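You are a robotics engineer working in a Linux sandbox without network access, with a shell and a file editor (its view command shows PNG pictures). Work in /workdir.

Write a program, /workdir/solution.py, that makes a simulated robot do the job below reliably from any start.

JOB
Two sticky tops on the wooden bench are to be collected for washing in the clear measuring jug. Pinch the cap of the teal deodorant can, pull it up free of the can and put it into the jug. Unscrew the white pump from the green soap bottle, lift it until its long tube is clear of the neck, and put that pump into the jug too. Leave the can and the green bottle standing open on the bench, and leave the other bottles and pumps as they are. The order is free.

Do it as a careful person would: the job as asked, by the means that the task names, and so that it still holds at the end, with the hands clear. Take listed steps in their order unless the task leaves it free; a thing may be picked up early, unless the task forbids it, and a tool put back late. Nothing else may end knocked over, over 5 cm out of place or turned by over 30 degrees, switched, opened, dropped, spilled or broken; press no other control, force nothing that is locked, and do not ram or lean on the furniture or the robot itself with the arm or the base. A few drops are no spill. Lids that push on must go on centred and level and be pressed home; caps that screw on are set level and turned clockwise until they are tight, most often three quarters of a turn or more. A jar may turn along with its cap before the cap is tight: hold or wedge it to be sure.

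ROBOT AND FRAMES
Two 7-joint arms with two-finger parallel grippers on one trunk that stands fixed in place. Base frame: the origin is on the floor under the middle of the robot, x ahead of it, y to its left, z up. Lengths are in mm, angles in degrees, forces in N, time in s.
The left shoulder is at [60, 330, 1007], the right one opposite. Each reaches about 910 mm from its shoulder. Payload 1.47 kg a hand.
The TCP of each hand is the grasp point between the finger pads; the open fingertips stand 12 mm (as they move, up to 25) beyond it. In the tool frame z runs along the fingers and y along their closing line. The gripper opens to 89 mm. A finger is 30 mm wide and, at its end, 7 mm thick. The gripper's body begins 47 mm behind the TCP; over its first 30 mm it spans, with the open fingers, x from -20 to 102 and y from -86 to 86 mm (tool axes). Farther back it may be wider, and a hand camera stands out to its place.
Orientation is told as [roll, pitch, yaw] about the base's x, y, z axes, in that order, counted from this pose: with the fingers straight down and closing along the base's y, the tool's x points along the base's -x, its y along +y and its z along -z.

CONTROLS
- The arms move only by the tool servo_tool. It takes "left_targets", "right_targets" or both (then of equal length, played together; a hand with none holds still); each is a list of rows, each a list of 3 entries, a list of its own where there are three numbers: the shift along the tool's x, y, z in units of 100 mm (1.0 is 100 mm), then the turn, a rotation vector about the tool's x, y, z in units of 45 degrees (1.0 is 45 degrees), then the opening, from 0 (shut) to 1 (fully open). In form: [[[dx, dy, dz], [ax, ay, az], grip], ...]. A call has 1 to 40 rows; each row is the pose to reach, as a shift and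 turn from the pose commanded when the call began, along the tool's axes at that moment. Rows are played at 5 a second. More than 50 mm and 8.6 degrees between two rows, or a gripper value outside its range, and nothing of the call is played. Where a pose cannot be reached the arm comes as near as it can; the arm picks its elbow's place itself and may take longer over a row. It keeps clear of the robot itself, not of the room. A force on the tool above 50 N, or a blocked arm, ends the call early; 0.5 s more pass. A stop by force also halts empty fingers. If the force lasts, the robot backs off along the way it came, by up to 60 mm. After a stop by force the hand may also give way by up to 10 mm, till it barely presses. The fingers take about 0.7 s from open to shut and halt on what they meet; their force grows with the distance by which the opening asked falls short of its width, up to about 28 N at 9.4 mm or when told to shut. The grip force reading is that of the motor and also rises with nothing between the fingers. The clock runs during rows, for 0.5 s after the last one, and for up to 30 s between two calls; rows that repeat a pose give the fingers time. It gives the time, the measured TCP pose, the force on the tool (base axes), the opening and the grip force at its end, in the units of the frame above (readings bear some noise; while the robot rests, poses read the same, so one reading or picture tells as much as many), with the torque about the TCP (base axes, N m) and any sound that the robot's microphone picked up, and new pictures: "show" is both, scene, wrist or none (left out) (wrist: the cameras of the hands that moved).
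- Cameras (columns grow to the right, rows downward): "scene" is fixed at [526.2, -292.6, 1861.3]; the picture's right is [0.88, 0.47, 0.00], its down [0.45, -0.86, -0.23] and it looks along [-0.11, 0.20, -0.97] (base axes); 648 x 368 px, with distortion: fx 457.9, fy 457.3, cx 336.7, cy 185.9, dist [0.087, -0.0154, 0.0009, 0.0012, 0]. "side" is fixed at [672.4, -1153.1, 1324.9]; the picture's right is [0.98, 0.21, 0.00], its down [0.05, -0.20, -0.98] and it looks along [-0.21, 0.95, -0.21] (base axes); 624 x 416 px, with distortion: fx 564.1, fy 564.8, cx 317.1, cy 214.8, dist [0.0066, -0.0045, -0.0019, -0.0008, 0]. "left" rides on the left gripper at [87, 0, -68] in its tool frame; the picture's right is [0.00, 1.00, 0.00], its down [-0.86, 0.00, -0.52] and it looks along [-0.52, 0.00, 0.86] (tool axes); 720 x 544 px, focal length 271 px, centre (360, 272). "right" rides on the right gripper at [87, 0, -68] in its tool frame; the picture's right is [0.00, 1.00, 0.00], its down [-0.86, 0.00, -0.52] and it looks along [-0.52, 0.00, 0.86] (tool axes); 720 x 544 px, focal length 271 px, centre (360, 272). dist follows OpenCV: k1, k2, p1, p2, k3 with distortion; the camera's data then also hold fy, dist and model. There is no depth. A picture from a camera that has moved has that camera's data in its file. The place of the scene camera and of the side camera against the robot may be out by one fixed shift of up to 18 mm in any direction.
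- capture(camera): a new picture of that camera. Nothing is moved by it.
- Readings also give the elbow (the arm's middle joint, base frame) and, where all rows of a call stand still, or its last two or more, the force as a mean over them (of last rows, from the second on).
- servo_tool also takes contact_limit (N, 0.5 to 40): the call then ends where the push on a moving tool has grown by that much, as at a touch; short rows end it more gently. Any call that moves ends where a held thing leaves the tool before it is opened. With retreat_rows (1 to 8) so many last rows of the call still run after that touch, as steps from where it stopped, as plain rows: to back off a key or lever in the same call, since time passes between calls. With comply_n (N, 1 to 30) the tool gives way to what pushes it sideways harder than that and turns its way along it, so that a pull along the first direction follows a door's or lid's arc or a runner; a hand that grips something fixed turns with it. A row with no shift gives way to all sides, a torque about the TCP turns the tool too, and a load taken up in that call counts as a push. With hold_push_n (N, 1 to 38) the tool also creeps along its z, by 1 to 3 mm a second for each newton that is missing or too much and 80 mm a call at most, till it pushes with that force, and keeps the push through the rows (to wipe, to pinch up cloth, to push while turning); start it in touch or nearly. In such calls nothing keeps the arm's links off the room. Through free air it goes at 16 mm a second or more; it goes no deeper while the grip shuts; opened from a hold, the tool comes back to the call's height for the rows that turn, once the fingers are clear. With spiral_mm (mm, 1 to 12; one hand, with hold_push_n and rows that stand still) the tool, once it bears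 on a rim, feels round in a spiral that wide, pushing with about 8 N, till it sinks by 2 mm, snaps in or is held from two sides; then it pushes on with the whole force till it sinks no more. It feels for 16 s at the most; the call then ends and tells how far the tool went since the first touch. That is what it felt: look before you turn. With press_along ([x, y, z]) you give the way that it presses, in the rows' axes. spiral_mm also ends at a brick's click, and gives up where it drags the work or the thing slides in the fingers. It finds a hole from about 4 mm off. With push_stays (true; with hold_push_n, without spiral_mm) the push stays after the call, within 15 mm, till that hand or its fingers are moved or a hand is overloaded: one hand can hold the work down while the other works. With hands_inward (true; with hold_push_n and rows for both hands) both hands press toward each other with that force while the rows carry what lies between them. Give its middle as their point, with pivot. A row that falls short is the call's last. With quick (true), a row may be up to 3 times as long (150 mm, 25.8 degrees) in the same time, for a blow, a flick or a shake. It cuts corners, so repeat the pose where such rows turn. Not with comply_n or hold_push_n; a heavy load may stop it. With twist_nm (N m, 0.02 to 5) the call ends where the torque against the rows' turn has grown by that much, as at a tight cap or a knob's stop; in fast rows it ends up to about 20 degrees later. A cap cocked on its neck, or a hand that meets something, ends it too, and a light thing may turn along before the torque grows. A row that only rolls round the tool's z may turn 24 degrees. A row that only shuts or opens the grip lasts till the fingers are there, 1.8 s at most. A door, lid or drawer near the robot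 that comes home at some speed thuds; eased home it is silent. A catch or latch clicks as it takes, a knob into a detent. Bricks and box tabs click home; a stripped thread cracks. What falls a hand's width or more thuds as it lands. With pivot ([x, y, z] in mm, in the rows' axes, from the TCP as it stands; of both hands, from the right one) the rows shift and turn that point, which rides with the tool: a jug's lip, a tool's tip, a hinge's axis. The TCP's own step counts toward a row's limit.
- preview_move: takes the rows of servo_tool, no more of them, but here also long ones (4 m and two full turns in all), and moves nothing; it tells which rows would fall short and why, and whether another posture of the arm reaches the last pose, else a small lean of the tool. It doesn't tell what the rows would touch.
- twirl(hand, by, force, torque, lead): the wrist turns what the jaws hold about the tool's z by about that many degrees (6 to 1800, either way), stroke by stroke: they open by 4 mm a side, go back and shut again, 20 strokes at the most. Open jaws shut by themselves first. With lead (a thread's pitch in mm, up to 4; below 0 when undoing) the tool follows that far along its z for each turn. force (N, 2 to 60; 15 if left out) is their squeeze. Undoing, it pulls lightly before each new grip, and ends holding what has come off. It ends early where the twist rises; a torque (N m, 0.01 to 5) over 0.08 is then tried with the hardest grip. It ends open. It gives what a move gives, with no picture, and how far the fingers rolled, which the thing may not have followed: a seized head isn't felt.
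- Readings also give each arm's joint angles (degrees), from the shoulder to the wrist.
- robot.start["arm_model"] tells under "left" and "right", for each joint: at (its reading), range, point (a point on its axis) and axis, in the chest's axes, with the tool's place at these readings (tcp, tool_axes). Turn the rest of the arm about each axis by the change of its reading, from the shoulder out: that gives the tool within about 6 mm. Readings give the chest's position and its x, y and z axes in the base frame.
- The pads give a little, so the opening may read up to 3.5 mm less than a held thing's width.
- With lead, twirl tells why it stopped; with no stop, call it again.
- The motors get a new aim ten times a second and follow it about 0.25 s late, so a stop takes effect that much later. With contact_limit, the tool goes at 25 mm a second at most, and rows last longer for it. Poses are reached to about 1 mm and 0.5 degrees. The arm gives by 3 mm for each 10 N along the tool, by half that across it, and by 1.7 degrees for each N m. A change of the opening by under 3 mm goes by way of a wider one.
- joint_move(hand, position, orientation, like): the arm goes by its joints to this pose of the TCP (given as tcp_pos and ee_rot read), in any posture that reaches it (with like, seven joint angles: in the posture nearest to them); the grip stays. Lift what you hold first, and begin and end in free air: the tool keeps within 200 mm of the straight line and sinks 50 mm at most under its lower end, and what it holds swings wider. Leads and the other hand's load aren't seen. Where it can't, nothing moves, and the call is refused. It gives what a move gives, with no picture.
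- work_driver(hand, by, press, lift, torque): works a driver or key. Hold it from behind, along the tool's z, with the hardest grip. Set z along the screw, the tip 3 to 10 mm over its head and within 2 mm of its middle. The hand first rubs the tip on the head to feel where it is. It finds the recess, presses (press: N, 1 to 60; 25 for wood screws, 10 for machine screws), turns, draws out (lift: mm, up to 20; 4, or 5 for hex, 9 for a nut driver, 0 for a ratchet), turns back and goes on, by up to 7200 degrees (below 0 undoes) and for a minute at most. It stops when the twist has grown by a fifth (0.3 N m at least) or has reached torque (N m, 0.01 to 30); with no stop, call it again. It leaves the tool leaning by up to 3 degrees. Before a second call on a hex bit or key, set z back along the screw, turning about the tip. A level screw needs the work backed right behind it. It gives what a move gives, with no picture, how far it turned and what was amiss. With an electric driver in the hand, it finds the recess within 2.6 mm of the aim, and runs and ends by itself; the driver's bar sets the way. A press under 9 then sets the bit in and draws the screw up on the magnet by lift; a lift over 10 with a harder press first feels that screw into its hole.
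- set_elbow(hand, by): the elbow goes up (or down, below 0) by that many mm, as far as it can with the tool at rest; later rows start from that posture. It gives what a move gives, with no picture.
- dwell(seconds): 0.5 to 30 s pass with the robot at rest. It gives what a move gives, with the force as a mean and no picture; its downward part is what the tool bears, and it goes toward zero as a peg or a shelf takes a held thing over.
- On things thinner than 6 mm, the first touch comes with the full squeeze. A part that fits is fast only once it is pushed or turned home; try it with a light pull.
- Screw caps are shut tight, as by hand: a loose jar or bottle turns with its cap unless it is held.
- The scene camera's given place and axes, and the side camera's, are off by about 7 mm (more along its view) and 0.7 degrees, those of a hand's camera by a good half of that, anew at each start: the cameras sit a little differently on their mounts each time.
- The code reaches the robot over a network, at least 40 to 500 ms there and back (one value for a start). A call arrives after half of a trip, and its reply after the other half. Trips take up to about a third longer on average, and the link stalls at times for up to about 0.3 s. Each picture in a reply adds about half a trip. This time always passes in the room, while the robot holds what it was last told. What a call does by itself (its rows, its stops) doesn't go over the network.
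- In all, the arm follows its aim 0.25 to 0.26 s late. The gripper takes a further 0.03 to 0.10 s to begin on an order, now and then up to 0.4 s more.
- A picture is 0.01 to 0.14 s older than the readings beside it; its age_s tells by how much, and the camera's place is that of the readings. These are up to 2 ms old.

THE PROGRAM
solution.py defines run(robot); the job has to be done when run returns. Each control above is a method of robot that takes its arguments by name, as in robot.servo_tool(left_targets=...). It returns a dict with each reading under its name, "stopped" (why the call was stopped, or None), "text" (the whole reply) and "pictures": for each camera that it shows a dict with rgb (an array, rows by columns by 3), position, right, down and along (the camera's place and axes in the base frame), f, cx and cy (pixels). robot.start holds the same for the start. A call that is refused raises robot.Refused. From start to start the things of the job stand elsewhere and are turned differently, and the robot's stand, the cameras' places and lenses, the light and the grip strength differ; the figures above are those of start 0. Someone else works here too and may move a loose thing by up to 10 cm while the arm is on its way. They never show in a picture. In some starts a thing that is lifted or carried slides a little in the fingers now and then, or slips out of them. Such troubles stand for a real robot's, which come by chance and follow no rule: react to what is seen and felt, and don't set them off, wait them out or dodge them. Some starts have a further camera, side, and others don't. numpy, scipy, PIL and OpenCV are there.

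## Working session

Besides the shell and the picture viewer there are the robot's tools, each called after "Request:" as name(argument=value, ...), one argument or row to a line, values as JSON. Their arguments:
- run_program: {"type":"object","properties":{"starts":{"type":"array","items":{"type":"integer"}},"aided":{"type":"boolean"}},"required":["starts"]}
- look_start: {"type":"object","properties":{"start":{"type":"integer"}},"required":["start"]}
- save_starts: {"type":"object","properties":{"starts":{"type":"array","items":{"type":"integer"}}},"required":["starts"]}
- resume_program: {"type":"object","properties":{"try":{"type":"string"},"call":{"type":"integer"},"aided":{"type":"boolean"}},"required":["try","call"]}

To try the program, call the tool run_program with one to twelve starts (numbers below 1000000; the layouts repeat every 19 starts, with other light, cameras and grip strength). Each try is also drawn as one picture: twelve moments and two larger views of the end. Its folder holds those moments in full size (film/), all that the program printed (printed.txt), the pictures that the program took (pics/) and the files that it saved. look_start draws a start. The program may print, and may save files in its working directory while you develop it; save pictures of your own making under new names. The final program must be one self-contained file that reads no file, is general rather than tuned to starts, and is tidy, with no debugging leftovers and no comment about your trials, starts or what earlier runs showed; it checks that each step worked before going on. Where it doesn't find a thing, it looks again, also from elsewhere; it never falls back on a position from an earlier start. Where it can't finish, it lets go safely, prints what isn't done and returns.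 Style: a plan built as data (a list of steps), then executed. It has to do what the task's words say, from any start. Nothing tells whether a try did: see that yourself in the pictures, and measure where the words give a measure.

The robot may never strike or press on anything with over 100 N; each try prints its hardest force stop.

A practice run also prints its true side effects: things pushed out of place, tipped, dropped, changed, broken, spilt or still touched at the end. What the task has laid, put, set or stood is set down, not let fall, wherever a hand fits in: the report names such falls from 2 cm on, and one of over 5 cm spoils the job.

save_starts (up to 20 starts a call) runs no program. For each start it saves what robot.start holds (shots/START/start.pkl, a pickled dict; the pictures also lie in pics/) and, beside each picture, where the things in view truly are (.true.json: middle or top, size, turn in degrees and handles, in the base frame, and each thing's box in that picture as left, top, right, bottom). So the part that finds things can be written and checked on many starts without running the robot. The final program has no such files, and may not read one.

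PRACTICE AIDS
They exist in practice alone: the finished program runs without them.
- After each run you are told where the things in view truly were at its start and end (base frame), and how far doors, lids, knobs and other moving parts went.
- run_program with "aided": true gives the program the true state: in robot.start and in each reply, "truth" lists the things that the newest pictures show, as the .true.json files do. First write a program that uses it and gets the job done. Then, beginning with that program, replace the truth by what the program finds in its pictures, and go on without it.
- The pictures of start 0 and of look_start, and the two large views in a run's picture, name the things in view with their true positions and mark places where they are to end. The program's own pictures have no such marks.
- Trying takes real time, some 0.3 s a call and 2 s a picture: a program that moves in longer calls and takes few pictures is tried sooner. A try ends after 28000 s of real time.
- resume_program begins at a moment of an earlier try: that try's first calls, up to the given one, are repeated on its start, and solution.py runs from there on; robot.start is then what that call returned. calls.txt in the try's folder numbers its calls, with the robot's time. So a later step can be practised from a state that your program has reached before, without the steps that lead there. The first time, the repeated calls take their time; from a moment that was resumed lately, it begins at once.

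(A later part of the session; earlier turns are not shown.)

```bash
cd /workdir; cat src/c_sight.py src/d_plan.py
```

```text
# ---------------------------------------------------------------- finding things in pictures

Spot = namedtuple("Spot", "xy angle")
Sighting = namedtuple("Sighting", "xy doubt")
# An outline has two sides, each from foot to top (radius, height), and arcs of level circles. An arc lies on the
# near or the far side of the axis, and its way (outward, upward) leads out of the colour.
Shape = namedtuple("Shape", "colour ground foot top arcs least_score reach")
Arc = namedtuple("Arc", "radius height near way count")
BOTTLE_SIDES = (BOTTLE_RADIUS - 0.8, BENCH + 6), (BOTTLE_RADIUS - 0.8, BOTTLE_SHOULDER + 2)
BOTTLE_FOOT = Arc(BOTTLE_RADIUS - 2, BENCH + 3, True, (1, -0.7), 10)
SHAPES = {
    "can": Shape("teal", "open", (CAN_RADIUS, CAP_BOTTOM + 3), (CAN_RADIUS - 0.5, CAP_TOP - 2),
                 [Arc(CAN_RADIUS - 0.5, CAP_TOP - 2, False, (1, 0.7), 18)], 0.55, 900),
    "bottle": Shape("green", "open", *BOTTLE_SIDES,
                    [BOTTLE_FOOT, Arc(16.3, BOTTLE_NECK - 12, True, (-0.6, 1), 10)], 0.55, 800),
    "jug": Shape("clear", "bench", (JUG_FOOT_RADIUS, BENCH), (JUG_RADIUS, JUG_RIM),
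                 [Arc(JUG_RADIUS, JUG_RIM, False, (1, 0.7), 18), Arc(JUG_FOOT_RADIUS, BENCH, True, (1, -0.7), 10)],
                 0.45, 740),
    "blue bottle": Shape("blue", "open", *BOTTLE_SIDES,
                         [BOTTLE_FOOT, Arc(BOTTLE_RADIUS - 3, BOTTLE_SHOULDER + 7, False, (1, 0.7), 12)], 0.45, 850),
}
# A pointer sticks out of a round body; marks lie on it and gaps in the free space next to it (reach, height).
Pointer = namedtuple("Pointer", "colour ground body marks gaps")
POINTERS = {
    "jug": Pointer("clear", "bench", [(JUG_FOOT_RADIUS + 2, BENCH), (JUG_RADIUS + 2, JUG_RIM)],
                   [(reach, JUG_RIM - 13) for reach in (68, 76, 84, 92)] + [(-63, JUG_RIM - 1), (-66, JUG_RIM - 1)]
                   + [(96, JUG_RIM - depth) for depth in range(25, 115, 14)],
                   [(122, JUG_RIM - depth) for depth in (0, 20, 40)]),
    "bottle": Pointer("white", "open", [(19, BOTTLE_NECK - 14), (19, BOTTLE_NECK + 5), (12, PUMP_TOP)],
                      [(reach, PUMP_TOP - 3) for reach in range(20, 42, 3)], [(56, PUMP_TOP - 3), (62, PUMP_TOP - 3)]),
    "pump": Pointer("white", "open", [(12, BENCH + 12), (12, BENCH + 20)],
                    [(reach, BENCH + 14) for reach in [-34, -28, *range(22, 98, 6)]],
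                    [(-60, BENCH + 14), (-70, BENCH + 14)]),
}
CAMERA_TILT_ERROR = 0.4
DIRECTIONS = np.arange(-180.0, 180.0, 3.0)
WORK_AREA = ((300.0, 840.0), (-540.0, 400.0))
BENCH_TOP_AREA = ((340.0, -700.0), (950.0, 600.0))


def ramp(values, low, high):
    return np.clip((values - low) / (high - low), 0, 1).astype(np.float32)


def grid(x_range, y_range, pitch):
    x, y = np.meshgrid(np.arange(x_range[0], x_range[1] + 0.1, pitch), np.arange(y_range[0], y_range[1] + 0.1, pitch))
    return np.column_stack([x.ravel(), y.ravel()])


def grid_around(xy, reach, pitch):
    return grid((xy[0] - reach, xy[0] + reach), (xy[1] - reach, xy[1] + reach), pitch)


def levels(xys, heights):
    return np.vstack([np.column_stack([xys, np.full(len(xys), height)]) for height in heights])


def within_jug(jug, heights):
    xys = grid_around(jug.xy, 44.0, 4.0)
    return levels(xys[np.linalg.norm(xys - jug.xy, axis=1) < 44], heights)


class View:
    """A hand camera's picture as maps of colour from 0 to 1, and of where the robot isn't in the way."""

    def __init__(self, picture, camera_shift, robot_spheres):
        self.position = np.array(picture["position"], float) + camera_shift
        self.axes = np.array([picture["right"], picture["down"], picture["along"]], float)
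        self.focal, self.centre = float(picture["f"]), np.array([picture["cx"], picture["cy"]], float) - 0.5
        self.rgb = cv2.GaussianBlur(np.asarray(picture["rgb"], np.float32), (0, 0), 0.8)
        self.maps = {"open": self.unhidden(robot_spheres)}
        spots = self.on_level(self.coarse_pixels(), BENCH)[..., :2]
        on_bench = ((spots > BENCH_TOP_AREA[0]) & (spots < BENCH_TOP_AREA[1])).all(axis=-1)
        self.maps["bench"] = self.maps["open"] * cv2.resize(on_bench.astype(np.float32), self.rgb.shape[1::-1])
        self.maps.update(self.colours())

    def rays(self, pixels):
        flat = (np.asarray(pixels, float) - self.centre) / self.focal
        rays = np.concatenate([flat, np.ones_like(flat[..., :1])], axis=-1) @ self.axes
        return rays / np.linalg.norm(rays, axis=-1, keepdims=True)

    def on_level(self, pixels, height):
        rays = self.rays(pixels)
        return self.position + rays * ((height - self.position[2]) / np.minimum(rays[..., 2:], -1e-3))

    def project(self, points):
        local = (points - self.position) @ self.axes.T
        return self.centre + self.focal * local[..., :2] / np.maximum(local[..., 2:], 1e-3)

    def coarse_pixels(self):
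        rows, columns = self.rgb.shape[:2]
        return np.stack(np.meshgrid(np.arange(0, columns, 4), np.arange(0, rows, 4)), axis=-1) + 1.5

    def unhidden(self, spheres):
        toward = spheres[:, :3] - self.position
        distance = np.linalg.norm(toward, axis=1)
        outside = distance > spheres[:, 3] + 12
        edge = np.sqrt(distance[outside] ** 2 - spheres[outside, 3] ** 2)
        hidden = (self.rays(self.coarse_pixels()) @ toward[outside].T > edge).any(axis=-1)
        return cv2.resize((~hidden).astype(np.float32), self.rgb.shape[1::-1])

    def colours(self):
        total = self.rgb.sum(axis=2) + 12
        red, green, blue = np.moveaxis(self.rgb, 2, 0) / total
        warmth = red - blue
        bench = self.maps["bench"][::4, ::4] > 0.5
        bench = bench if bench.any() else np.ones_like(bench)
        wood = max(float(np.percentile(warmth[::4, ::4][bench], 70)), 0.08)
        light = float(np.median(total[::4, ::4][bench]))
        plain = 1 - ramp(np.maximum(green - (red + blue) / 2, blue - red - 0.04), 0.04, 0.09)
        pale = ramp(warmth / wood, 0.85, 0.3) * plain
        coolness, not_blue = np.minimum(green, blue) - red, ramp(green - blue, -0.12, -0.06)
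        dusk = ramp(total / light, 0.75, 0.45) * ramp(warmth / wood, 0.4, 0.15) * ramp(green - blue, 0.09, 0.05)
        return {
            "teal": ramp(coolness, 0.03, 0.15) * not_blue,
            "faint teal": ramp(coolness, 0.01, 0.07) * not_blue,
            "dim teal": np.maximum(ramp(coolness, 0.01, 0.07), dusk) * not_blue,
            "green": ramp(green - np.maximum(red, blue), -0.01, 0.07) * ramp(blue - red, 0.2, 0.12),
            "blue": ramp(blue - np.maximum(red, green), 0.03, 0.12),
            "clear": np.maximum(pale * ramp(total / light, 0.3, 0.55), ramp(coolness, 0, 0.02)),
            "white": ramp(warmth / wood, 0.55, 0.25) * plain * ramp(total / light, 0.7, 1.1),
            "wood": ramp(warmth / wood, 0.3, 0.6) * plain,
            "light": np.log(total + 18),
        }

    def sample(self, name, points):
        """Values of a map where the points appear; 0 outside the picture."""
        pixels = np.clip(self.project(points), -5, 5000).astype(np.float32)
        flat = pixels.reshape(-1, pixels.shape[-2], 2)
        return cv2.remap(self.maps[name], flat[..., 0], flat[..., 1], cv2.INTER_LINEAR).reshape(pixels.shape[:-1])


def outline(view, shape, centres, grow):
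    """Points on the outline of the shape, grown by so many mm, at each of the centres, and their shares of it."""
    toward = view.position[:2] - centres
    distance = np.linalg.norm(toward, axis=1)[:, None] + 1e-6
    flare = (shape.top[0] - shape.foot[0]) / (shape.top[1] - shape.foot[1])
    graze = np.arccos(np.clip((shape.foot[0] + flare * (view.position[2] - shape.foot[1])) / distance, -1, 1))
    side = np.linspace(shape.foot, shape.top, 10)[1:-1] + [grow, 0]
    slant = np.sin(graze) * distance / np.hypot(distance, view.position[2] - shape.top[1])
    angles, profile = [graze * np.repeat([1, -1], 8)], [side, side]
    lengths = [slant * np.full(16, (shape.top[1] - shape.foot[1]) / 8)]
    for arc in shape.arcs:
        middle, half = (0, graze) if arc.near else (np.pi, np.pi - graze)
        angles.append(middle + half * np.linspace(-0.92, 0.92, arc.count))
        profile.append(np.tile(np.array([arc.radius, arc.height]) + grow * np.array(arc.way), (arc.count, 1)))
        lengths.append(half * np.full(arc.count, 2 * arc.radius / arc.count))
    angles, lengths = np.hstack(angles) + np.arctan2(toward[:, 1:], toward[:, :1]), np.hstack(lengths)
    radius, height = np.vstack(profile).T
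    points = np.stack([centres[:, :1] + radius * np.cos(angles), centres[:, 1:] + radius * np.sin(angles),
                       np.broadcast_to(height, angles.shape)], axis=-1)
    return points, lengths / np.maximum(lengths.sum(axis=1, keepdims=True), 5 * shape.top[0])


def outline_fit(view, shape, centres, band):
    """How sharply the colour ends at the outline, summed over its visible share, and that share."""
    (inner, shares), (outer, _) = outline(view, shape, centres, -band), outline(view, shape, centres, band)
    seen = shares * view.sample("open", inner) * view.sample(shape.ground, outer)
    step = view.sample(shape.colour, inner) - view.sample(shape.colour, outer)
    return (step * seen).sum(axis=1), seen.sum(axis=1)


def joint_fit(views, shape, centres, band):
    fits = [outline_fit(view, shape, centres, band) for view in views]
    return sum(fit for fit, _ in fits) / (sum(seen for _, seen in fits) + 0.2)


def rings(xy, *sizes):
    """Points on level circles (radius, height) round an upright axis."""
    return np.array([at(xy, z) + radius * heading(a) for radius, z in sizes for a in range(0, 360, 15)])


def covers(view, body, points):
    """Which of the points appear within the outline of the body's points."""
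    hull = cv2.convexHull(np.clip(view.project(body), -5000, 5000).astype(np.float32))
    inside = [cv2.pointPolygonTest(hull, (float(u), float(v)), False) >= 0
              for u, v in view.project(points).reshape(-1, 2)]
    return np.reshape(inside, points.shape[:-1])


def pointing(views, pointer, xy):
    """For each of the DIRECTIONS, how well the pointer shows there beside its body, and not in the space round it."""
    score = np.zeros(len(DIRECTIONS))
    headings = np.array([heading(a) for a in DIRECTIONS])
    for marks, weight in ((pointer.marks, 1.0), (pointer.gaps, -0.5)):
        reach, height = np.array(marks, float).T
        points = at(xy, 0) + reach[:, None] * headings[:, None] + height[:, None] * UP
        for view in views:
            seen = view.sample(pointer.ground, points) * ~covers(view, rings(xy, *pointer.body), points)
            score += weight * ((view.sample(pointer.colour, points) - (0.45 if weight > 0 else 0)) * seen).mean(axis=1)
    return sum(np.roll(score, k) for k in (-1, 0, 1))


def locate(name, views, last=None):
    """Where the thing stands, searched all over the bench or round its last place; None if it isn't seen."""
    shape = SHAPES[name]
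    centres = grid(*WORK_AREA, 7.0) if last is None else grid_around(last.xy, 150.0, 5.0)
    centres = centres[np.linalg.norm(centres, axis=1) < shape.reach]
    score = joint_fit(views, shape, centres, 7.0)
    if last is not None:
        unmoved = 0.2 * (np.linalg.norm(centres - last.xy, axis=1) < 12)
        if (score + unmoved).max() < shape.least_score:
            # Another thing may hide it from one camera.
            score = np.max([joint_fit([view], shape, centres, 7.0) for view in views], axis=0) - 0.2
        score += unmoved
    if score.max() < shape.least_score:
        return None
    rough = centres[np.argmax(score)]

    def clearness(view):
        fit, seen = outline_fit(view, shape, grid_around(rough, 9.0, 3.0), 5.0)
        return max(fit.max(), 0) * seen.mean() / np.linalg.norm(at(rough, shape.top[1]) - view.position)

    best = max(views, key=clearness)
    ray = best.position - at(rough, shape.top[1])
    band = max(1.5, 1.3 * np.linalg.norm(ray) / best.focal)
    centres = grid_around(rough, 14.0, 0.7)
    xy = centres[np.argmax(sum(outline_fit(best, shape, centres, k * band)[0] for k in (1, 2.5)))]
    return Sighting(xy, 3 + np.radians(CAMERA_TILT_ERROR) * (ray @ ray) / max(ray[2], 60))


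def in_sight(name, views, spot):
    return max(outline_fit(view, SHAPES[name], spot.xy[None], 7.0)[1][0] for view in views) > 0.35


def patch(views, radius, colour, points):
    """How much a round patch of the colour stands out at each of the points, as a mean over the views."""
    total = np.zeros(len(points))
    for view in views:
        circle = radius * np.array([heading(a) for a in range(0, 360, 30)]) @ view.axes
        core, edge, outside = (view.sample(colour, points[:, None] + k * circle).mean(axis=1) for k in (0.3, 0.75, 1.5))
        total += ((core + edge) / 2 - outside) * view.sample("open", points[:, None])[:, 0]
    return total / max(len(views), 1)


def best_patch(views, radius, colour, points, earlier=()):
    """Strength and place of the clearest patch among the points that the earlier views did not show."""
    score = patch(views, radius, colour, points) - np.maximum(patch(earlier, radius, colour, points), 0)
    best = np.argmax(score)
    peak = (score > score[best] - 0.05) & (np.linalg.norm(points - points[best], axis=1) < 1.5 * radius)
    return score[best], points[peak, :2].mean(axis=0)


def wood_at(views, points):
    return np.max([view.sample("wood", points) * view.sample("open", points) for view in views], axis=0)


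def bare(views, points):
    """Whether the bench shows bare wood at the points."""
    return wood_at(views, points).mean() > 0.7


def camera_offset(view, pose, width):
    """How far a hand camera sits from its given place, in tool axes, from the outline of the open fingers."""
    y = width / 2
    edges = [((-12, y, 11.5), (12, y, 11.5), (0, -0.86, 0.5), 10),
             ((14.5, y + 1, 11.5), (14.5, y + 5, 11.5), (0.3, 0, 0.95), 6),
             ((14.5, y + 6.5, 9), (14.5, y + 6.5, -6), (0, 1, 0), 6),
             ((-14.5, y, 7), (-14.5, y, -18), (-0.7, -0.7, 0), 8)]
    points = np.vstack([np.linspace(a, b, count) * [1, s, 1] for s in (-1, 1) for a, b, _, count in edges])
    outward = np.vstack([np.tile(out, (count, 1)) * [1, s, 1] for s in (-1, 1) for _, _, out, count in edges])
    offset = np.zeros(3)
    for reach, pitch, band in ((16.0, 1.5, 2.0), (2.0, 0.25, 0.7)):
        steps = np.arange(-reach, reach + 0.01, pitch)
        offsets = offset + np.stack(np.meshgrid(steps, steps, steps), axis=-1).reshape(-1, 3)
        outside, inside = (view.sample("light", (points + s * band * outward - offsets[:, None]) @ pose.R.T + pose.p)
                           for s in (1, -1))
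        contrast = np.clip(outside - inside, -0.5, 0.5).mean(axis=1)
        offset = offsets[np.argmax(contrast)]
    return offset if contrast.max() > 0.25 else np.zeros(3)


# ---------------------------------------------------------------- choosing holds

# A take is a grasp with its way out; q_high are the joint angles at the end of that way, and swept is the space that
# the arm needs. A hold is a pair of takes, of the body and of its top, planned for a thing at xy.
Take = namedtuple("Take", "room grasp opening way_out q_high swept")
Hold = namedtuple("Hold", "room holder xy body top")
Drop = namedtuple("Drop", "entry inside release")
STAND_OFF = 50.0
SWING_HEIGHT = BENCH + 285
PINCH_OPENING, COLLAR_OPENING = 70.0, 52.0
LEAST_ROOM, AMPLE_ROOM = 4.0, 22.0


def posts_of(name, spot):
    """Upright cylinders (x, y, radius, top) that cover a standing thing."""
    handle = [(72, 11, JUG_RIM - 6), (94, 11, JUG_RIM - 12)]
    parts = {
        "can": [(0, CAN_RADIUS, CAP_TOP)],
        "blue bottle": [(0, BOTTLE_RADIUS, BOTTLE_NECK)],
        "open bottle": [(0, BOTTLE_RADIUS, BOTTLE_NECK)],
        "bottle": [(0, BOTTLE_RADIUS, BOTTLE_NECK), (0, 16, PUMP_TOP), (20, 10, PUMP_TOP),
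                   (NOZZLE_REACH - 8, 8, PUMP_TOP)],
        "jug": [(0, JUG_RADIUS + 1, JUG_RIM), (-55, 18, JUG_RIM), *handle],
        "jug handle": handle,
    }[name]
    return [(*(spot.xy + reach * heading(spot.angle)[:2]), radius, top) for reach, radius, top in parts]


def cap_spheres(spot):
    return np.array([[*at(spot.xy, (CAP_BOTTOM + CAP_TOP) / 2), 32.0]])


def pump_spheres(spot):
    """Tube, collar, head and nozzle of the pump on its bottle; the first sphere is the tube's tip."""
    head = at(spot.xy, PUMP_TOP - 7)
    return np.vstack([chain([at(spot.xy, COLLAR_GRIP - TUBE_BELOW_TCP + 4), at(spot.xy, BOTTLE_NECK - 20)], 4, 7),
                      [[*at(spot.xy, BOTTLE_NECK - 4), 18], [*head, 13]],
                      chain([head, head + (NOZZLE_REACH - 6) * heading(spot.angle)], 7, 4)])


def lying_spheres(item, spot):
    """A top on its side, its lower end toward the spot's angle, with room for a nozzle on either side."""
    upright = np.vstack([item.spheres(Spot(np.zeros(2), angle)) for angle in (90, -90)]) - [0, 0, item.seat, 0]
    return carried(upright, Pose(at(spot.xy, BENCH + item.top_width / 2), turn(UP, spot.angle) @ turn((0, 1, 0), -90)))


def side_grasp(xy, height, azimuth, dip):
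    """The thing's axis lies between the front halves of the pads."""
    rot = facing(azimuth, dip)
    return Pose(at(xy, height) - 11 * rot[:, 2], rot)


def stand_off(grasp):
    return shifted(grasp, -STAND_OFF * heading(bearing(grasp.R[:, 2])))


def side_way_out(grasp):
    back = stand_off(grasp)
    return [back, raised(back, SWING_HEIGHT - 60), raised(back, SWING_HEIGHT)]


def track_room(arm, track, width, posts):
    """Least room between an arm along a track and the posts, the other shoulder and things lying on the bench."""
    posts = posts + [arm.other_shoulder]
    return min(min(post_gap(arm.spheres(q, width), posts), lowest(arm.link_spheres(q)) - CLUTTER_TOP + 15)
               for q in track)


def side_grasps(arm, xy, stances, posts):
    """Side grasps of a standing thing, from the robot's side of it, as (room, grasp)."""
    outward = bearing(at(xy, 0) - arm.shoulder)
    grasps = [side_grasp(xy, height, azimuth, dip) for azimuth in range(-100, 101, 10) for height, dip in stances
              if abs(wrap(azimuth - outward)) < 115]
    return [(min(post_gap(hand_spheres(between(grasp, stand_off(grasp), share), FULL_OPEN), posts)
                 for share in (0, 0.5, 1)), grasp) for grasp in grasps]


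def side_take(arm, grasp, posts):
    """The best way down to a side grasp, or None."""
    best = None
    for q in arm.postures(grasp):
        track = arm.follow(q, side_way_out(grasp))
        if track is None:
            continue
        track = np.array(track)
        spare = min((track - arm.low).min(), (arm.high - track).min())
        straight_wrist = np.abs(track[:, 5]).min() < 15
        room = min(track_room(arm, track, FULL_OPEN, posts), 12 + 2 * spare)
        if not straight_wrist and room > (best.room if best else LEAST_ROOM):
            best = Take(room, grasp, FULL_OPEN, side_way_out(grasp), track[-1], arm.link_spheres(q))
    return best


def body_takes(arm, item, spot, posts):
    """The roomiest ways to take the body from the side."""
    grasps = sorted(side_grasps(arm, spot.xy, item.stances[:1], posts), key=lambda entry: -entry[0])
    takes = (side_take(arm, grasp, posts) for room, grasp in grasps if room > LEAST_ROOM)
    return list(islice(filter(None, takes), 4))


def cap_takes(arm, spot, posts):
    """Ways to pinch the cap; the way out leads straight up till it is off, then up and back along the hand."""
    found = []
    outward = bearing(at(spot.xy, 0) - arm.shoulder)
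    for dip, swerve in [(90, s) for s in (0, -30, 30, -60, 60)] + [(d, s) for d in (70, 55, 42) for s in (0, -20, 20)]:
        rot = facing(outward + swerve, dip)
        grasp = Pose(at(spot.xy, CAP_TOP - 16) - 10 * rot[:, 2], rot)
        way_out = [shifted(grasp, 45 * UP), drawn_back(shifted(grasp, 65 * UP))]
        for q in arm.postures(grasp)[:1]:
            track = arm.follow(q, way_out)
            if track is not None and min(q[5] for q in track) > 10:
                swept = np.vstack([arm.spheres(q, PINCH_OPENING) for q in track])
                found.append(Take(post_gap(swept, posts), grasp, PINCH_OPENING, way_out, track[-1], swept))
    return found


def collar_takes(arm, spot, posts):
    """Ways to grip the collar, the nozzle between the fingers and half a turn left in the wrist."""
    found = []
    for skew in (0, -14, 14):
        for azimuth in (spot.angle + skew, spot.angle + skew + 180):
            grasp = Pose(at(spot.xy, COLLAR_GRIP), facing(azimuth, 90))
            way_out = [shifted(grasp, 60 * UP), shifted(grasp, 160 * UP)]
            stroke = [Pose(grasp.p, turn(UP, a) @ grasp.R) for a in (90, 180)]
            for q in arm.postures(grasp):
                up, around = arm.follow(q, way_out), arm.follow(q, stroke)
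                if up is not None and around is not None:
                    swept = np.vstack([arm.spheres(q, COLLAR_OPENING) for q in up + around])
                    found.append(Take(post_gap(swept, posts), grasp, COLLAR_OPENING, way_out, up[-1], swept))
        if found:
            break
    return found


def overhead(arm, xy):
    """A pose high over a place that the arm can take, with its joint angles."""
    outward = bearing(at(xy, 0) - arm.shoulder)
    for dip in (85, 70, 55):
        pose = Pose(at(xy, SWING_HEIGHT) - (90 - dip) * heading(outward), facing(outward, dip))
        for q in arm.postures(pose)[:1]:
            return pose, q
    return None, None


def lying_takes(arm, item, spot, posts):
    """Ways to pinch a top that lies on the bench, the handiest first."""
    found, opening = [], item.opening + 10
    high, _ = overhead(arm, spot.xy)
    for swerve, dip in item.lying_grips if high else ():
        rot = facing(spot.angle + swerve, dip)
        grasp = Pose(at(spot.xy, BENCH + item.top_width / 2) - 12 * rot[:, 2], rot)
        grasp = shifted(grasp, UP * max(0, BENCH + 4 - lowest(hand_spheres(grasp, item.top_width))))
        back = shifted(grasp, 30 * UP - 40 * rot[:, 2])
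        righted = Rotation.align_vectors([high.R[:, 2]], [rot[:, 2]])[0].as_matrix() @ rot
        way_out = [back, raised(back, JUG_RIM), Pose(high.p, righted)]
        hand = hand_spheres(grasp, opening)
        if post_gap(hand, posts) < LEAST_ROOM or lowest(hand) < BENCH + 2:
            continue
        for q in sorted(arm.postures(grasp), key=lambda q: abs(q[6])):
            track = arm.follow(q, way_out)
            if track is not None and min(q[5] for q in track) > 10:
                found.append(Take(track_room(arm, track, opening, posts), grasp, opening, way_out, track[-1], hand))
                break
    return [take for take in found if take.room > LEAST_ROOM]


def choose_hold(arms, holder, item, spot, posts, tried):
    """The pair of a side grasp and a grasp of the top that leaves most room, or None."""
    takes = item.takes(arms[OTHER[holder]], spot, posts)
    pairs = []
    for room, grasp in side_grasps(arms[holder], spot.xy, item.stances, posts) if takes else []:
        hand = hand_spheres(grasp, item.body_width)
        detour = abs(wrap(bearing(grasp.R[:, 2]) - bearing(grasp.p - arms[holder].shoulder)))
        pairs += [(min(room, take.room, sphere_gap(hand, take.swept) + item.hand_allowance), detour, grasp, take)
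                  for take in takes if room > LEAST_ROOM and untried(grasp, tried)]
    best, sides = None, {}
    for bound, _, grasp, take in sorted(pairs, key=lambda pair: 0.1 * pair[1] - min(pair[0], 2 * AMPLE_ROOM)):
        if bound < LEAST_ROOM or (best and best.room >= min(bound, AMPLE_ROOM) - 1):
            continue
        if id(grasp) not in sides:
            sides[id(grasp)] = side_take(arms[holder], grasp, posts)
        side = sides[id(grasp)]
        if side:
            room = min(bound, side.room, sphere_gap(side.swept, take.swept) - 5)
            if room > (best.room if best else LEAST_ROOM):
                best = Hold(room, holder, spot.xy, side, take)
    return best


def best_hold(arms, item, spot, posts, tried=()):
    return (choose_hold(arms, "right", item, spot, posts, tried) or choose_hold(arms, "left", item, spot, posts, tried)
            or (best_hold(arms, item, spot, posts) if tried else None))


def wall_gap(spheres, jug):
    """Room between each of the spheres and the wall of the jug."""
    off = np.linalg.norm(spheres[..., :2] - jug.xy, axis=-1)
    wall = np.interp(spheres[..., 2], [BENCH, JUG_RIM], [JUG_FOOT_RADIUS, JUG_RADIUS]) - 1
    return np.hypot(off - wall, np.maximum(spheres[..., 2] - JUG_RIM, 0)) - 1 - spheres[..., 3]


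def lowering(rot, xy, load, opening, jug):
    """The way in over the jug's middle and down at xy, or None where the load doesn't go in."""
    level = Pose(at(xy, 0), rot)
    body = carried(load, level)
    spheres = np.vstack([body, hand_spheres(level, opening)])
    heights = np.arange(JUG_RIM + 20 - lowest(body), JUG_FLOOR - lowest(body) - 2, -2.0)
    gaps = wall_gap(spheres + heights[:, None, None] * [0, 0, 1, 0], jug).min(axis=1)
    free = heights[:np.argmax(np.r_[gaps, 0] < 3)]
    deepest = body[np.argmin(body[:, 2] - body[:, 3])]
    if not len(free) or free[-1] + body[:, 2].mean() > JUG_RIM - 10 or apart(deepest, jug.xy) > JUG_FOOT_RADIUS:
        return None
    entry = Pose(at(xy + jug.xy - deepest[:2], free[0]), rot)
    inside = [shifted(entry, -35 * UP), raised(level, free[0] - 35)]
    return Drop(entry, inside, raised(level, free[-1]))


def drops(now, load, opening, jug, cost):
    """Ways to lower the load into the jug, the cheapest first."""
    found = []
    for tilt, lean in [(0, 0)] + [(t, a) for t in (14, 24, 34, 44) for a in range(0, 360, 30)]:
        for azimuth in range(0, 360, 45):
            rot = turn(heading(lean - 90), tilt) @ facing(azimuth, 90)
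            swivel = np.linalg.norm(turn_between(now.R, rot))
            for back in (-8, 0, 8, 16, 24) if swivel < 140 else ():
                drop = lowering(rot, jug.xy - back * heading(lean)[:2], load, opening, jug)
                if drop:
                    found.append((cost(carried(load, drop.release)) + 0.1 * tilt + 0.04 * swivel, drop))
    return [drop for _, drop in sorted(found, key=lambda entry: entry[0])]
```

```bash
cd /workdir; sed -n 1,330p src/e_job.py
```

```text
# ---------------------------------------------------------------- the state of the work

# seat and jug_heights: how high the top's thickest part is on its body and in the jug. jug_colour: its colour through
# the jug's wall. stances: height and dip of the holding hand. lying_grips: swerve and dip of a hand that picks the top
# up from the bench.
Item = namedtuple("Item", "top body colour jug_colour top_width body_width opening seat jug_heights "
                          "stances hand_allowance takes spheres lying_grips")
CAP = Item(top="cap", body="can", colour="faint teal", jug_colour="dim teal",
           top_width=2 * CAN_RADIUS, body_width=2 * CAN_RADIUS,
           opening=PINCH_OPENING, seat=(CAP_BOTTOM + CAP_TOP) / 2, jug_heights=[JUG_FLOOR + 23],
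           stances=[(BENCH + 88, 4), (BENCH + 75, 14)], hand_allowance=10, takes=cap_takes, spheres=cap_spheres,
           lying_grips=[(swerve, dip) for dip in (90, 70, 108, 55, 118) for swerve in range(0, 360, 30)])
PUMP = Item(top="pump", body="bottle", colour="white", jug_colour="white",
            top_width=COLLAR_WIDTH, body_width=2 * BOTTLE_RADIUS,
            opening=COLLAR_OPENING, seat=BOTTLE_NECK - 4, jug_heights=np.arange(JUG_FLOOR + 40, JUG_RIM, 6.0),
            stances=[(BENCH + 59, 4)], hand_allowance=30, takes=collar_takes, spheres=pump_spheres,
            lying_grips=[(swerve + skew, dip) for skew in (0, -20, 20) for swerve, dip in
                         [(0, 55), (0, 70), (180, 110), (0, 90), (180, 90), (180, 70), (0, 110), (180, 55)]])
ITEMS = (CAP, PUMP)
Load = namedtuple("Load", "hand spheres")
ON, IN_HAND, LOOSE = "still on", "in a hand", "out of the hand and not in the jug"
LET_GO, ON_BENCH, IN_JUG = "let go but not seen in the jug", "on the bench", "in the jug"
# Places of the left hand for looking at the bench: position, side that the camera is on, dip. The right mirrors them.
LOOKOUTS = [((370, 460, 1270), 125, 112), ((330, 220, 1290), 155, 105), ((520, 420, 1230), 95, 112)]
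MOVED = 10.0
FAST_PULL = 3.5
# How much a patch must stand out to count as a top; a thing in the jug also shows faintly at places behind it.
LEAST_PATCH = {IN_JUG: 0.18, ON: 0.2, ON_BENCH: 0.38}


def lookout_pose(hand, lookout):
    (x, y, z), azimuth, dip = lookout
    return Pose(np.array([x, SIDE[hand] * y, z], float), facing(SIDE[hand] * azimuth, dip))


class Job:
    """What is known of the things, and what the hands are doing."""

    def __init__(self, robot):
        self.rig = Rig(robot)
        self.state = {CAP.top: ON, PUMP.top: ON}
        self.spots, self.doubts, self.homes, self.pointings = {}, {}, {}, {}
        self.earlier, self.tried = [], []
        self.loosened = False
        self.trail = {hand: [] for hand in HANDS}
        self.hold = self.load = self.lying = None
        self.camera_offsets = {hand: np.zeros(3) for hand in HANDS}
        pictures = robot.start["pictures"]
        for hand in HANDS:
            self.camera_offsets[hand] = camera_offset(self.view(hand, pictures[hand]), self.rig.pose(hand),
                                                      self.rig.width(hand))
        self.update([self.view(hand, pictures[hand]) for hand in HANDS])

    def view(self, hand, picture=None):
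        picture = picture or self.rig.call("capture", camera=hand)["pictures"][hand]
        spheres = [self.rig.spheres(h) for h in HANDS]
        if self.load:
            spheres.append(carried(self.load.spheres, self.rig.pose(self.load.hand)))
        return View(picture, self.rig.pose(hand).R @ self.camera_offsets[hand], np.vstack(spheres))

    def look(self):
        return [self.view(hand) for hand in HANDS]

    def update(self, views):
        """Find the things anew; tells for each one that is seen whether it has moved."""
        moved = {}
        for name in SHAPES:
            last = self.spots.get(name)
            if (name == CAP.body and self.state[CAP.top] != ON) or (last and not in_sight(name, views, last)):
                continue
            sighting = locate(name, views, last)
            if sighting is None:
                continue
            xy, doubt = sighting
            moved[name] = last is None or apart(xy, last.xy) > MOVED + doubt + self.doubts[name]
            if moved[name]:
                self.homes[name], self.pointings[name] = xy, np.zeros(len(DIRECTIONS))
            elif doubt > self.doubts[name] + 4:
                xy, doubt = last.xy, self.doubts[name]
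            if name in POINTERS:
                self.pointings[name] += pointing(views, POINTERS[name], xy)
            self.spots[name], self.doubts[name] = Spot(xy, DIRECTIONS[np.argmax(self.pointings[name])]), doubt
        return moved

    def confirm(self, name):
        """Look again: the thing must be seen, and still stand where it stood."""
        moved = self.update(self.look())
        if name not in moved:
            raise Setback(f"the {name} is not seen where it stood")
        if moved[name]:
            raise Setback(f"the {name} stands elsewhere now")

    def posts(self, *leave_out):
        return [post for name, spot in self.spots.items() if name not in leave_out
                for post in posts_of("open bottle" if name == PUMP.body and self.state[PUMP.top] != ON else name, spot)]

    def advance(self, hand, pose, **options):
        """Move on to the pose, keeping the way back."""
        self.trail[hand].append(self.rig.aim[hand])
        self.rig.reach(hand, pose, **options)

    def retrace(self, hand):
        trail, self.trail[hand] = self.trail[hand], []
        if trail:
            self.rig.reach(hand, *[Pose(pose.p, self.rig.aim[hand].R) for pose in trail[::-1]])

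    def park(self, hand, lookout=LOOKOUTS[0]):
        pose = lookout_pose(hand, lookout)
        if steps_between(self.rig.aim[hand], pose, 5, 5) > 1:
            self.rig.swing(hand, pose, self.rig.arms[hand].postures(pose)[0])
        if self.rig.opening[hand] < FULL_OPEN:
            self.rig.grip(hand, FULL_OPEN)

    def survey(self, found):
        """Look from one pair of lookouts after the other, till found(views) says that it is enough."""
        enough = False
        for lookout in LOOKOUTS:
            for hand in HANDS:
                self.park(hand, lookout)
            enough = found(self.look())
            if enough:
                break
        for hand in HANDS:
            self.park(hand)
        return enough

    def touch_down(self, hand, depth):
        """Lower the hand gently by up to depth; True if it touched something."""
        return not self.rig.shift(hand, -depth * UP, pace=2.0, contact_limit=2.5)

    def relax(self, hand):
        """Give way to the force between the hands."""
        for _ in range(3):
            force = self.rig.force(hand)
            if np.linalg.norm(force) < 3.0:
                return
            self.rig.shift(hand, np.clip(0.3 * force, -3, 3), rest=2)

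    def has_load(self):
        if self.rig.reading["stopped"]:
            self.rig.grip(self.load.hand, 0)
        return self.rig.width(self.load.hand) > 4

    def carry(self, *poses, **options):
        """Take the load through the poses, and see that it is still in the fingers."""
        hand = self.load.hand
        arrived = self.rig.move(hand, *poses, **options)
        if not self.has_load():
            raise Setback(f"the {hand} hand has lost what it carried")
        if not arrived:
            raise Setback(f"the {hand} hand was stopped with its load")


# ---------------------------------------------------------------- steps

def find(job, item):
    """Look for the thing and the jug, from other places too."""
    wanted, looks = {item.body, "jug"}, []

    def found(views):
        looks.append(views)
        wanted.difference_update(job.update(views))
        for name in wanted:
            job.spots.pop(name, None)
        return not wanted

    if not job.survey(found):
        raise Setback("can't find the " + " or the ".join(sorted(wanted)))
    job.earlier = looks[0]


def close_on_top(job, item, hand, take, xy):
    """Come down on the top from the end of the take's way out; the take was planned for a thing at xy."""
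    rig = job.rig
    rig.swing(hand, take.way_out[-1], take.q_high)
    rig.grip(hand, take.opening)
    for pose in take.way_out[-2::-1] + [take.grasp]:
        if job.hold is None:
            job.confirm(item.body)
        job.advance(hand, shifted(pose, at(job.spots[item.body].xy - xy, 0)),
                    **({"contact_limit": 5} if pose is take.grasp else {}))
    rig.grip(hand, 0)
    if not rig.grips(hand, item.top_width):
        raise Setback(f"the fingers closed to {rig.width(hand):.0f} mm, which is not the {item.top}")


def close_on_body(job, item, hand, take, xy):
    """Come down beside the body and take it from the side; the take was planned for a thing at xy."""
    rig = job.rig
    rig.swing(hand, take.way_out[-1], take.q_high)
    for pose in take.way_out[-2::-1] + [take.grasp]:
        job.confirm(item.body)
        goal = shifted(pose, at(job.spots[item.body].xy - xy, 0))
        if post_gap(hand_spheres(goal, take.opening), job.posts(item.body)) < -2:
            raise Setback(f"something stands in the way to the {item.body}")
        job.advance(hand, goal, **({"contact_limit": 6} if pose is take.grasp else {}))
    job.confirm(item.body)
    rig.grip(hand, 0)
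    if not rig.grips(hand, item.body_width):
        raise Setback(f"the fingers closed to {rig.width(hand):.0f} mm, which is not the {item.body}")
    # Closing has centred the thing between the fingers.
    spot, pose = job.spots[item.body], rig.pose(hand)
    across = pose.R[:2, 1]
    job.spots[item.body] = Spot(spot.xy + across * np.dot(pose.p[:2] - spot.xy, across), spot.angle)


def roomier_place(job, item):
    """The shift to the nearest bare place where the thing can be held, and how one hand takes it there."""
    arms, spot, posts = job.rig.arms, job.spots[item.body], job.posts(item.body)
    views = job.look()
    ways = [(close_on_top, hand, take) for hand in HANDS for take in item.takes(arms[hand], spot, posts)]
    ways.sort(key=lambda way: -min(way[2].room, AMPLE_ROOM))
    ways += [(close_on_body, hand, take) for hand in HANDS for take in body_takes(arms[hand], item, spot, posts)]
    for reach, toward in [(reach, heading(a)) for reach in (30, 44, 70, 100, 140) for a in range(0, 360, 45)]:
        shift = reach * toward
        new, short = (Spot(spot.xy + share * toward[:2], spot.angle) for share in (reach, reach - 12))
        swept = chain([at(spot.xy, BENCH + 50) + 0.3 * shift, at(new.xy, BENCH + 50)], item.body_width / 2, 5)
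        ground = rings(new.xy, (item.body_width / 2 + 5, BENCH), (item.body_width / 4, BENCH))
        ground = ground[np.linalg.norm(ground[:, :2] - spot.xy, axis=1) > item.body_width / 2 + 8]
        if post_gap(swept, posts) < 8 or not bare(views, ground):
            continue
        hold = best_hold(arms, item, short, posts) and best_hold(arms, item, new, posts)
        for close_on, hand, take in ways if hold and hold.room > 2 * LEAST_ROOM else []:
            here = [take.grasp] + take.way_out
            track = arms[hand].follow(take.q_high, here[::-1] + [shifted(pose, shift) for pose in here])
            if track and track_room(arms[hand], track, take.opening, posts) > LEAST_ROOM:
                return shift, close_on, hand, take
    raise Setback(f"there is no room to hold the {item.body}")


def make_room(job, item):
    """Where two hands can't get at the thing, stand it a little to one side."""
    rig, spot = job.rig, job.spots[item.body]
    if best_hold(rig.arms, item, spot, job.posts(item.body)):
        return
    shift, close_on, hand, take = roomier_place(job, item)
    close_on(job, item, hand, take, spot.xy)
    rig.shift(hand, 4 * UP)
    arrived = rig.shift(hand, shift, pace=10.0)
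    job.trail[hand] = [shifted(pose, shift) for pose in job.trail[hand]]
    job.touch_down(hand, 15)
    job.spots[item.body] = Spot(job.spots[item.body].xy + shift[:2], spot.angle)
    rig.grip(hand, take.opening)
    job.retrace(hand)
    job.park(hand)
    if not arrived:
        raise Setback(f"the {item.body} did not get to its new place")


def hold_body(job, item):
    hold = best_hold(job.rig.arms, item, job.spots[item.body], job.posts(item.body), job.tried)
    if hold is None:
        raise Setback(f"there is no room to hold the {item.body}")
    job.tried.append(hold.body.grasp)
    close_on_body(job, item, hold.holder, hold.body, hold.xy)
    job.hold = hold


def grip_top(job, item):
    hand = OTHER[job.hold.holder]
    close_on_top(job, item, hand, job.hold.top, job.hold.xy)
    job.load = Load(hand, in_tool(item.spheres(job.spots[item.body]), job.rig.pose(hand)))
    job.relax(hand)


def lift_clear(job, item, rise):
    """Take the loosened top up by rise and on along the way out, and see that both hands still have their part."""
    rig, hand, holder = job.rig, job.load.hand, job.hold.holder
    job.carry(shifted(rig.aim[hand], rise * UP), pace=8.0, rest=2, contact_limit=25)
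    if rig.force(hand)[2] < -4 or not rig.grips(holder, item.body_width):
        raise Setback(f"the {item.top} did not come free of the {item.body}")
    job.state[item.top] = IN_HAND
    take, job.trail[hand] = job.hold.top, []
    end = take.way_out[-1].p + at(rig.aim[hand].p - take.grasp.p, 0)
    job.carry(Pose(end, rig.aim[hand].R))


def pull_cap(job, item):
    lift_clear(job, item, 45.0)


def comes_free(job, hand):
    """Try the pump with a light pull; where it is still fast, ease it back."""
    rig, start = job.rig, job.rig.aim[hand]
    for rise in (4, 9, 14):
        job.carry(shifted(start, rise * UP), pace=2.0, rest=3)
        if rig.force(hand)[2] < -FAST_PULL:
            rig.move(hand, start)
            return False
    job.loosened = True
    return True


def unscrew_pump(job, item):
    """Half turns anticlockwise, following the thread; between them the hand goes back above the nozzle."""
    rig, hand = job.rig, job.load.hand
    if job.loosened and comes_free(job, hand):
        return lift_clear(job, item, 30.0)
    for _ in range(8):
        for angle in (40, 50, 90):
            if not rig.roll(hand, angle, rise=THREAD_LEAD * angle / 360, rest=2):
                raise Setback("the hand was stopped while it turned the pump")
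            job.relax(hand)
        if comes_free(job, hand):
            return lift_clear(job, item, 30.0)
        rig.grip(hand, item.opening)
        rig.reach(hand, shifted(rig.aim[hand], 55 * UP))
        rig.roll(hand, -180, pace=23.0)
        rig.reach(hand, shifted(rig.aim[hand], -55 * UP), contact_limit=5)
        rig.grip(hand, 0)
        if not rig.grips(hand, item.top_width):
            raise Setback("the fingers did not close on the collar again")
        job.load = Load(hand, job.load.spheres * [-1, -1, 1, 1])
    raise Setback("the pump does not come unscrewed")


def way_home(job, item):
    """The shift that takes a thing that was stood aside back toward its place, as far as the hand has room."""
    rig, hand = job.rig, job.hold.holder
    gone = at(job.homes[item.body] - job.spots[item.body].xy, 0)
    for share in (1.0, 0.8, 0.6, 0.4) if np.linalg.norm(gone) > 35 else ():
        there = shifted(rig.aim[hand], share * gone)
        track = rig.arms[hand].follow(rig.joints(hand), [there] + side_way_out(there))
        if track and track_room(rig.arms[hand], track, FULL_OPEN, job.posts(item.body)) > LEAST_ROOM:
            return share * gone
    return np.zeros(3)
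```

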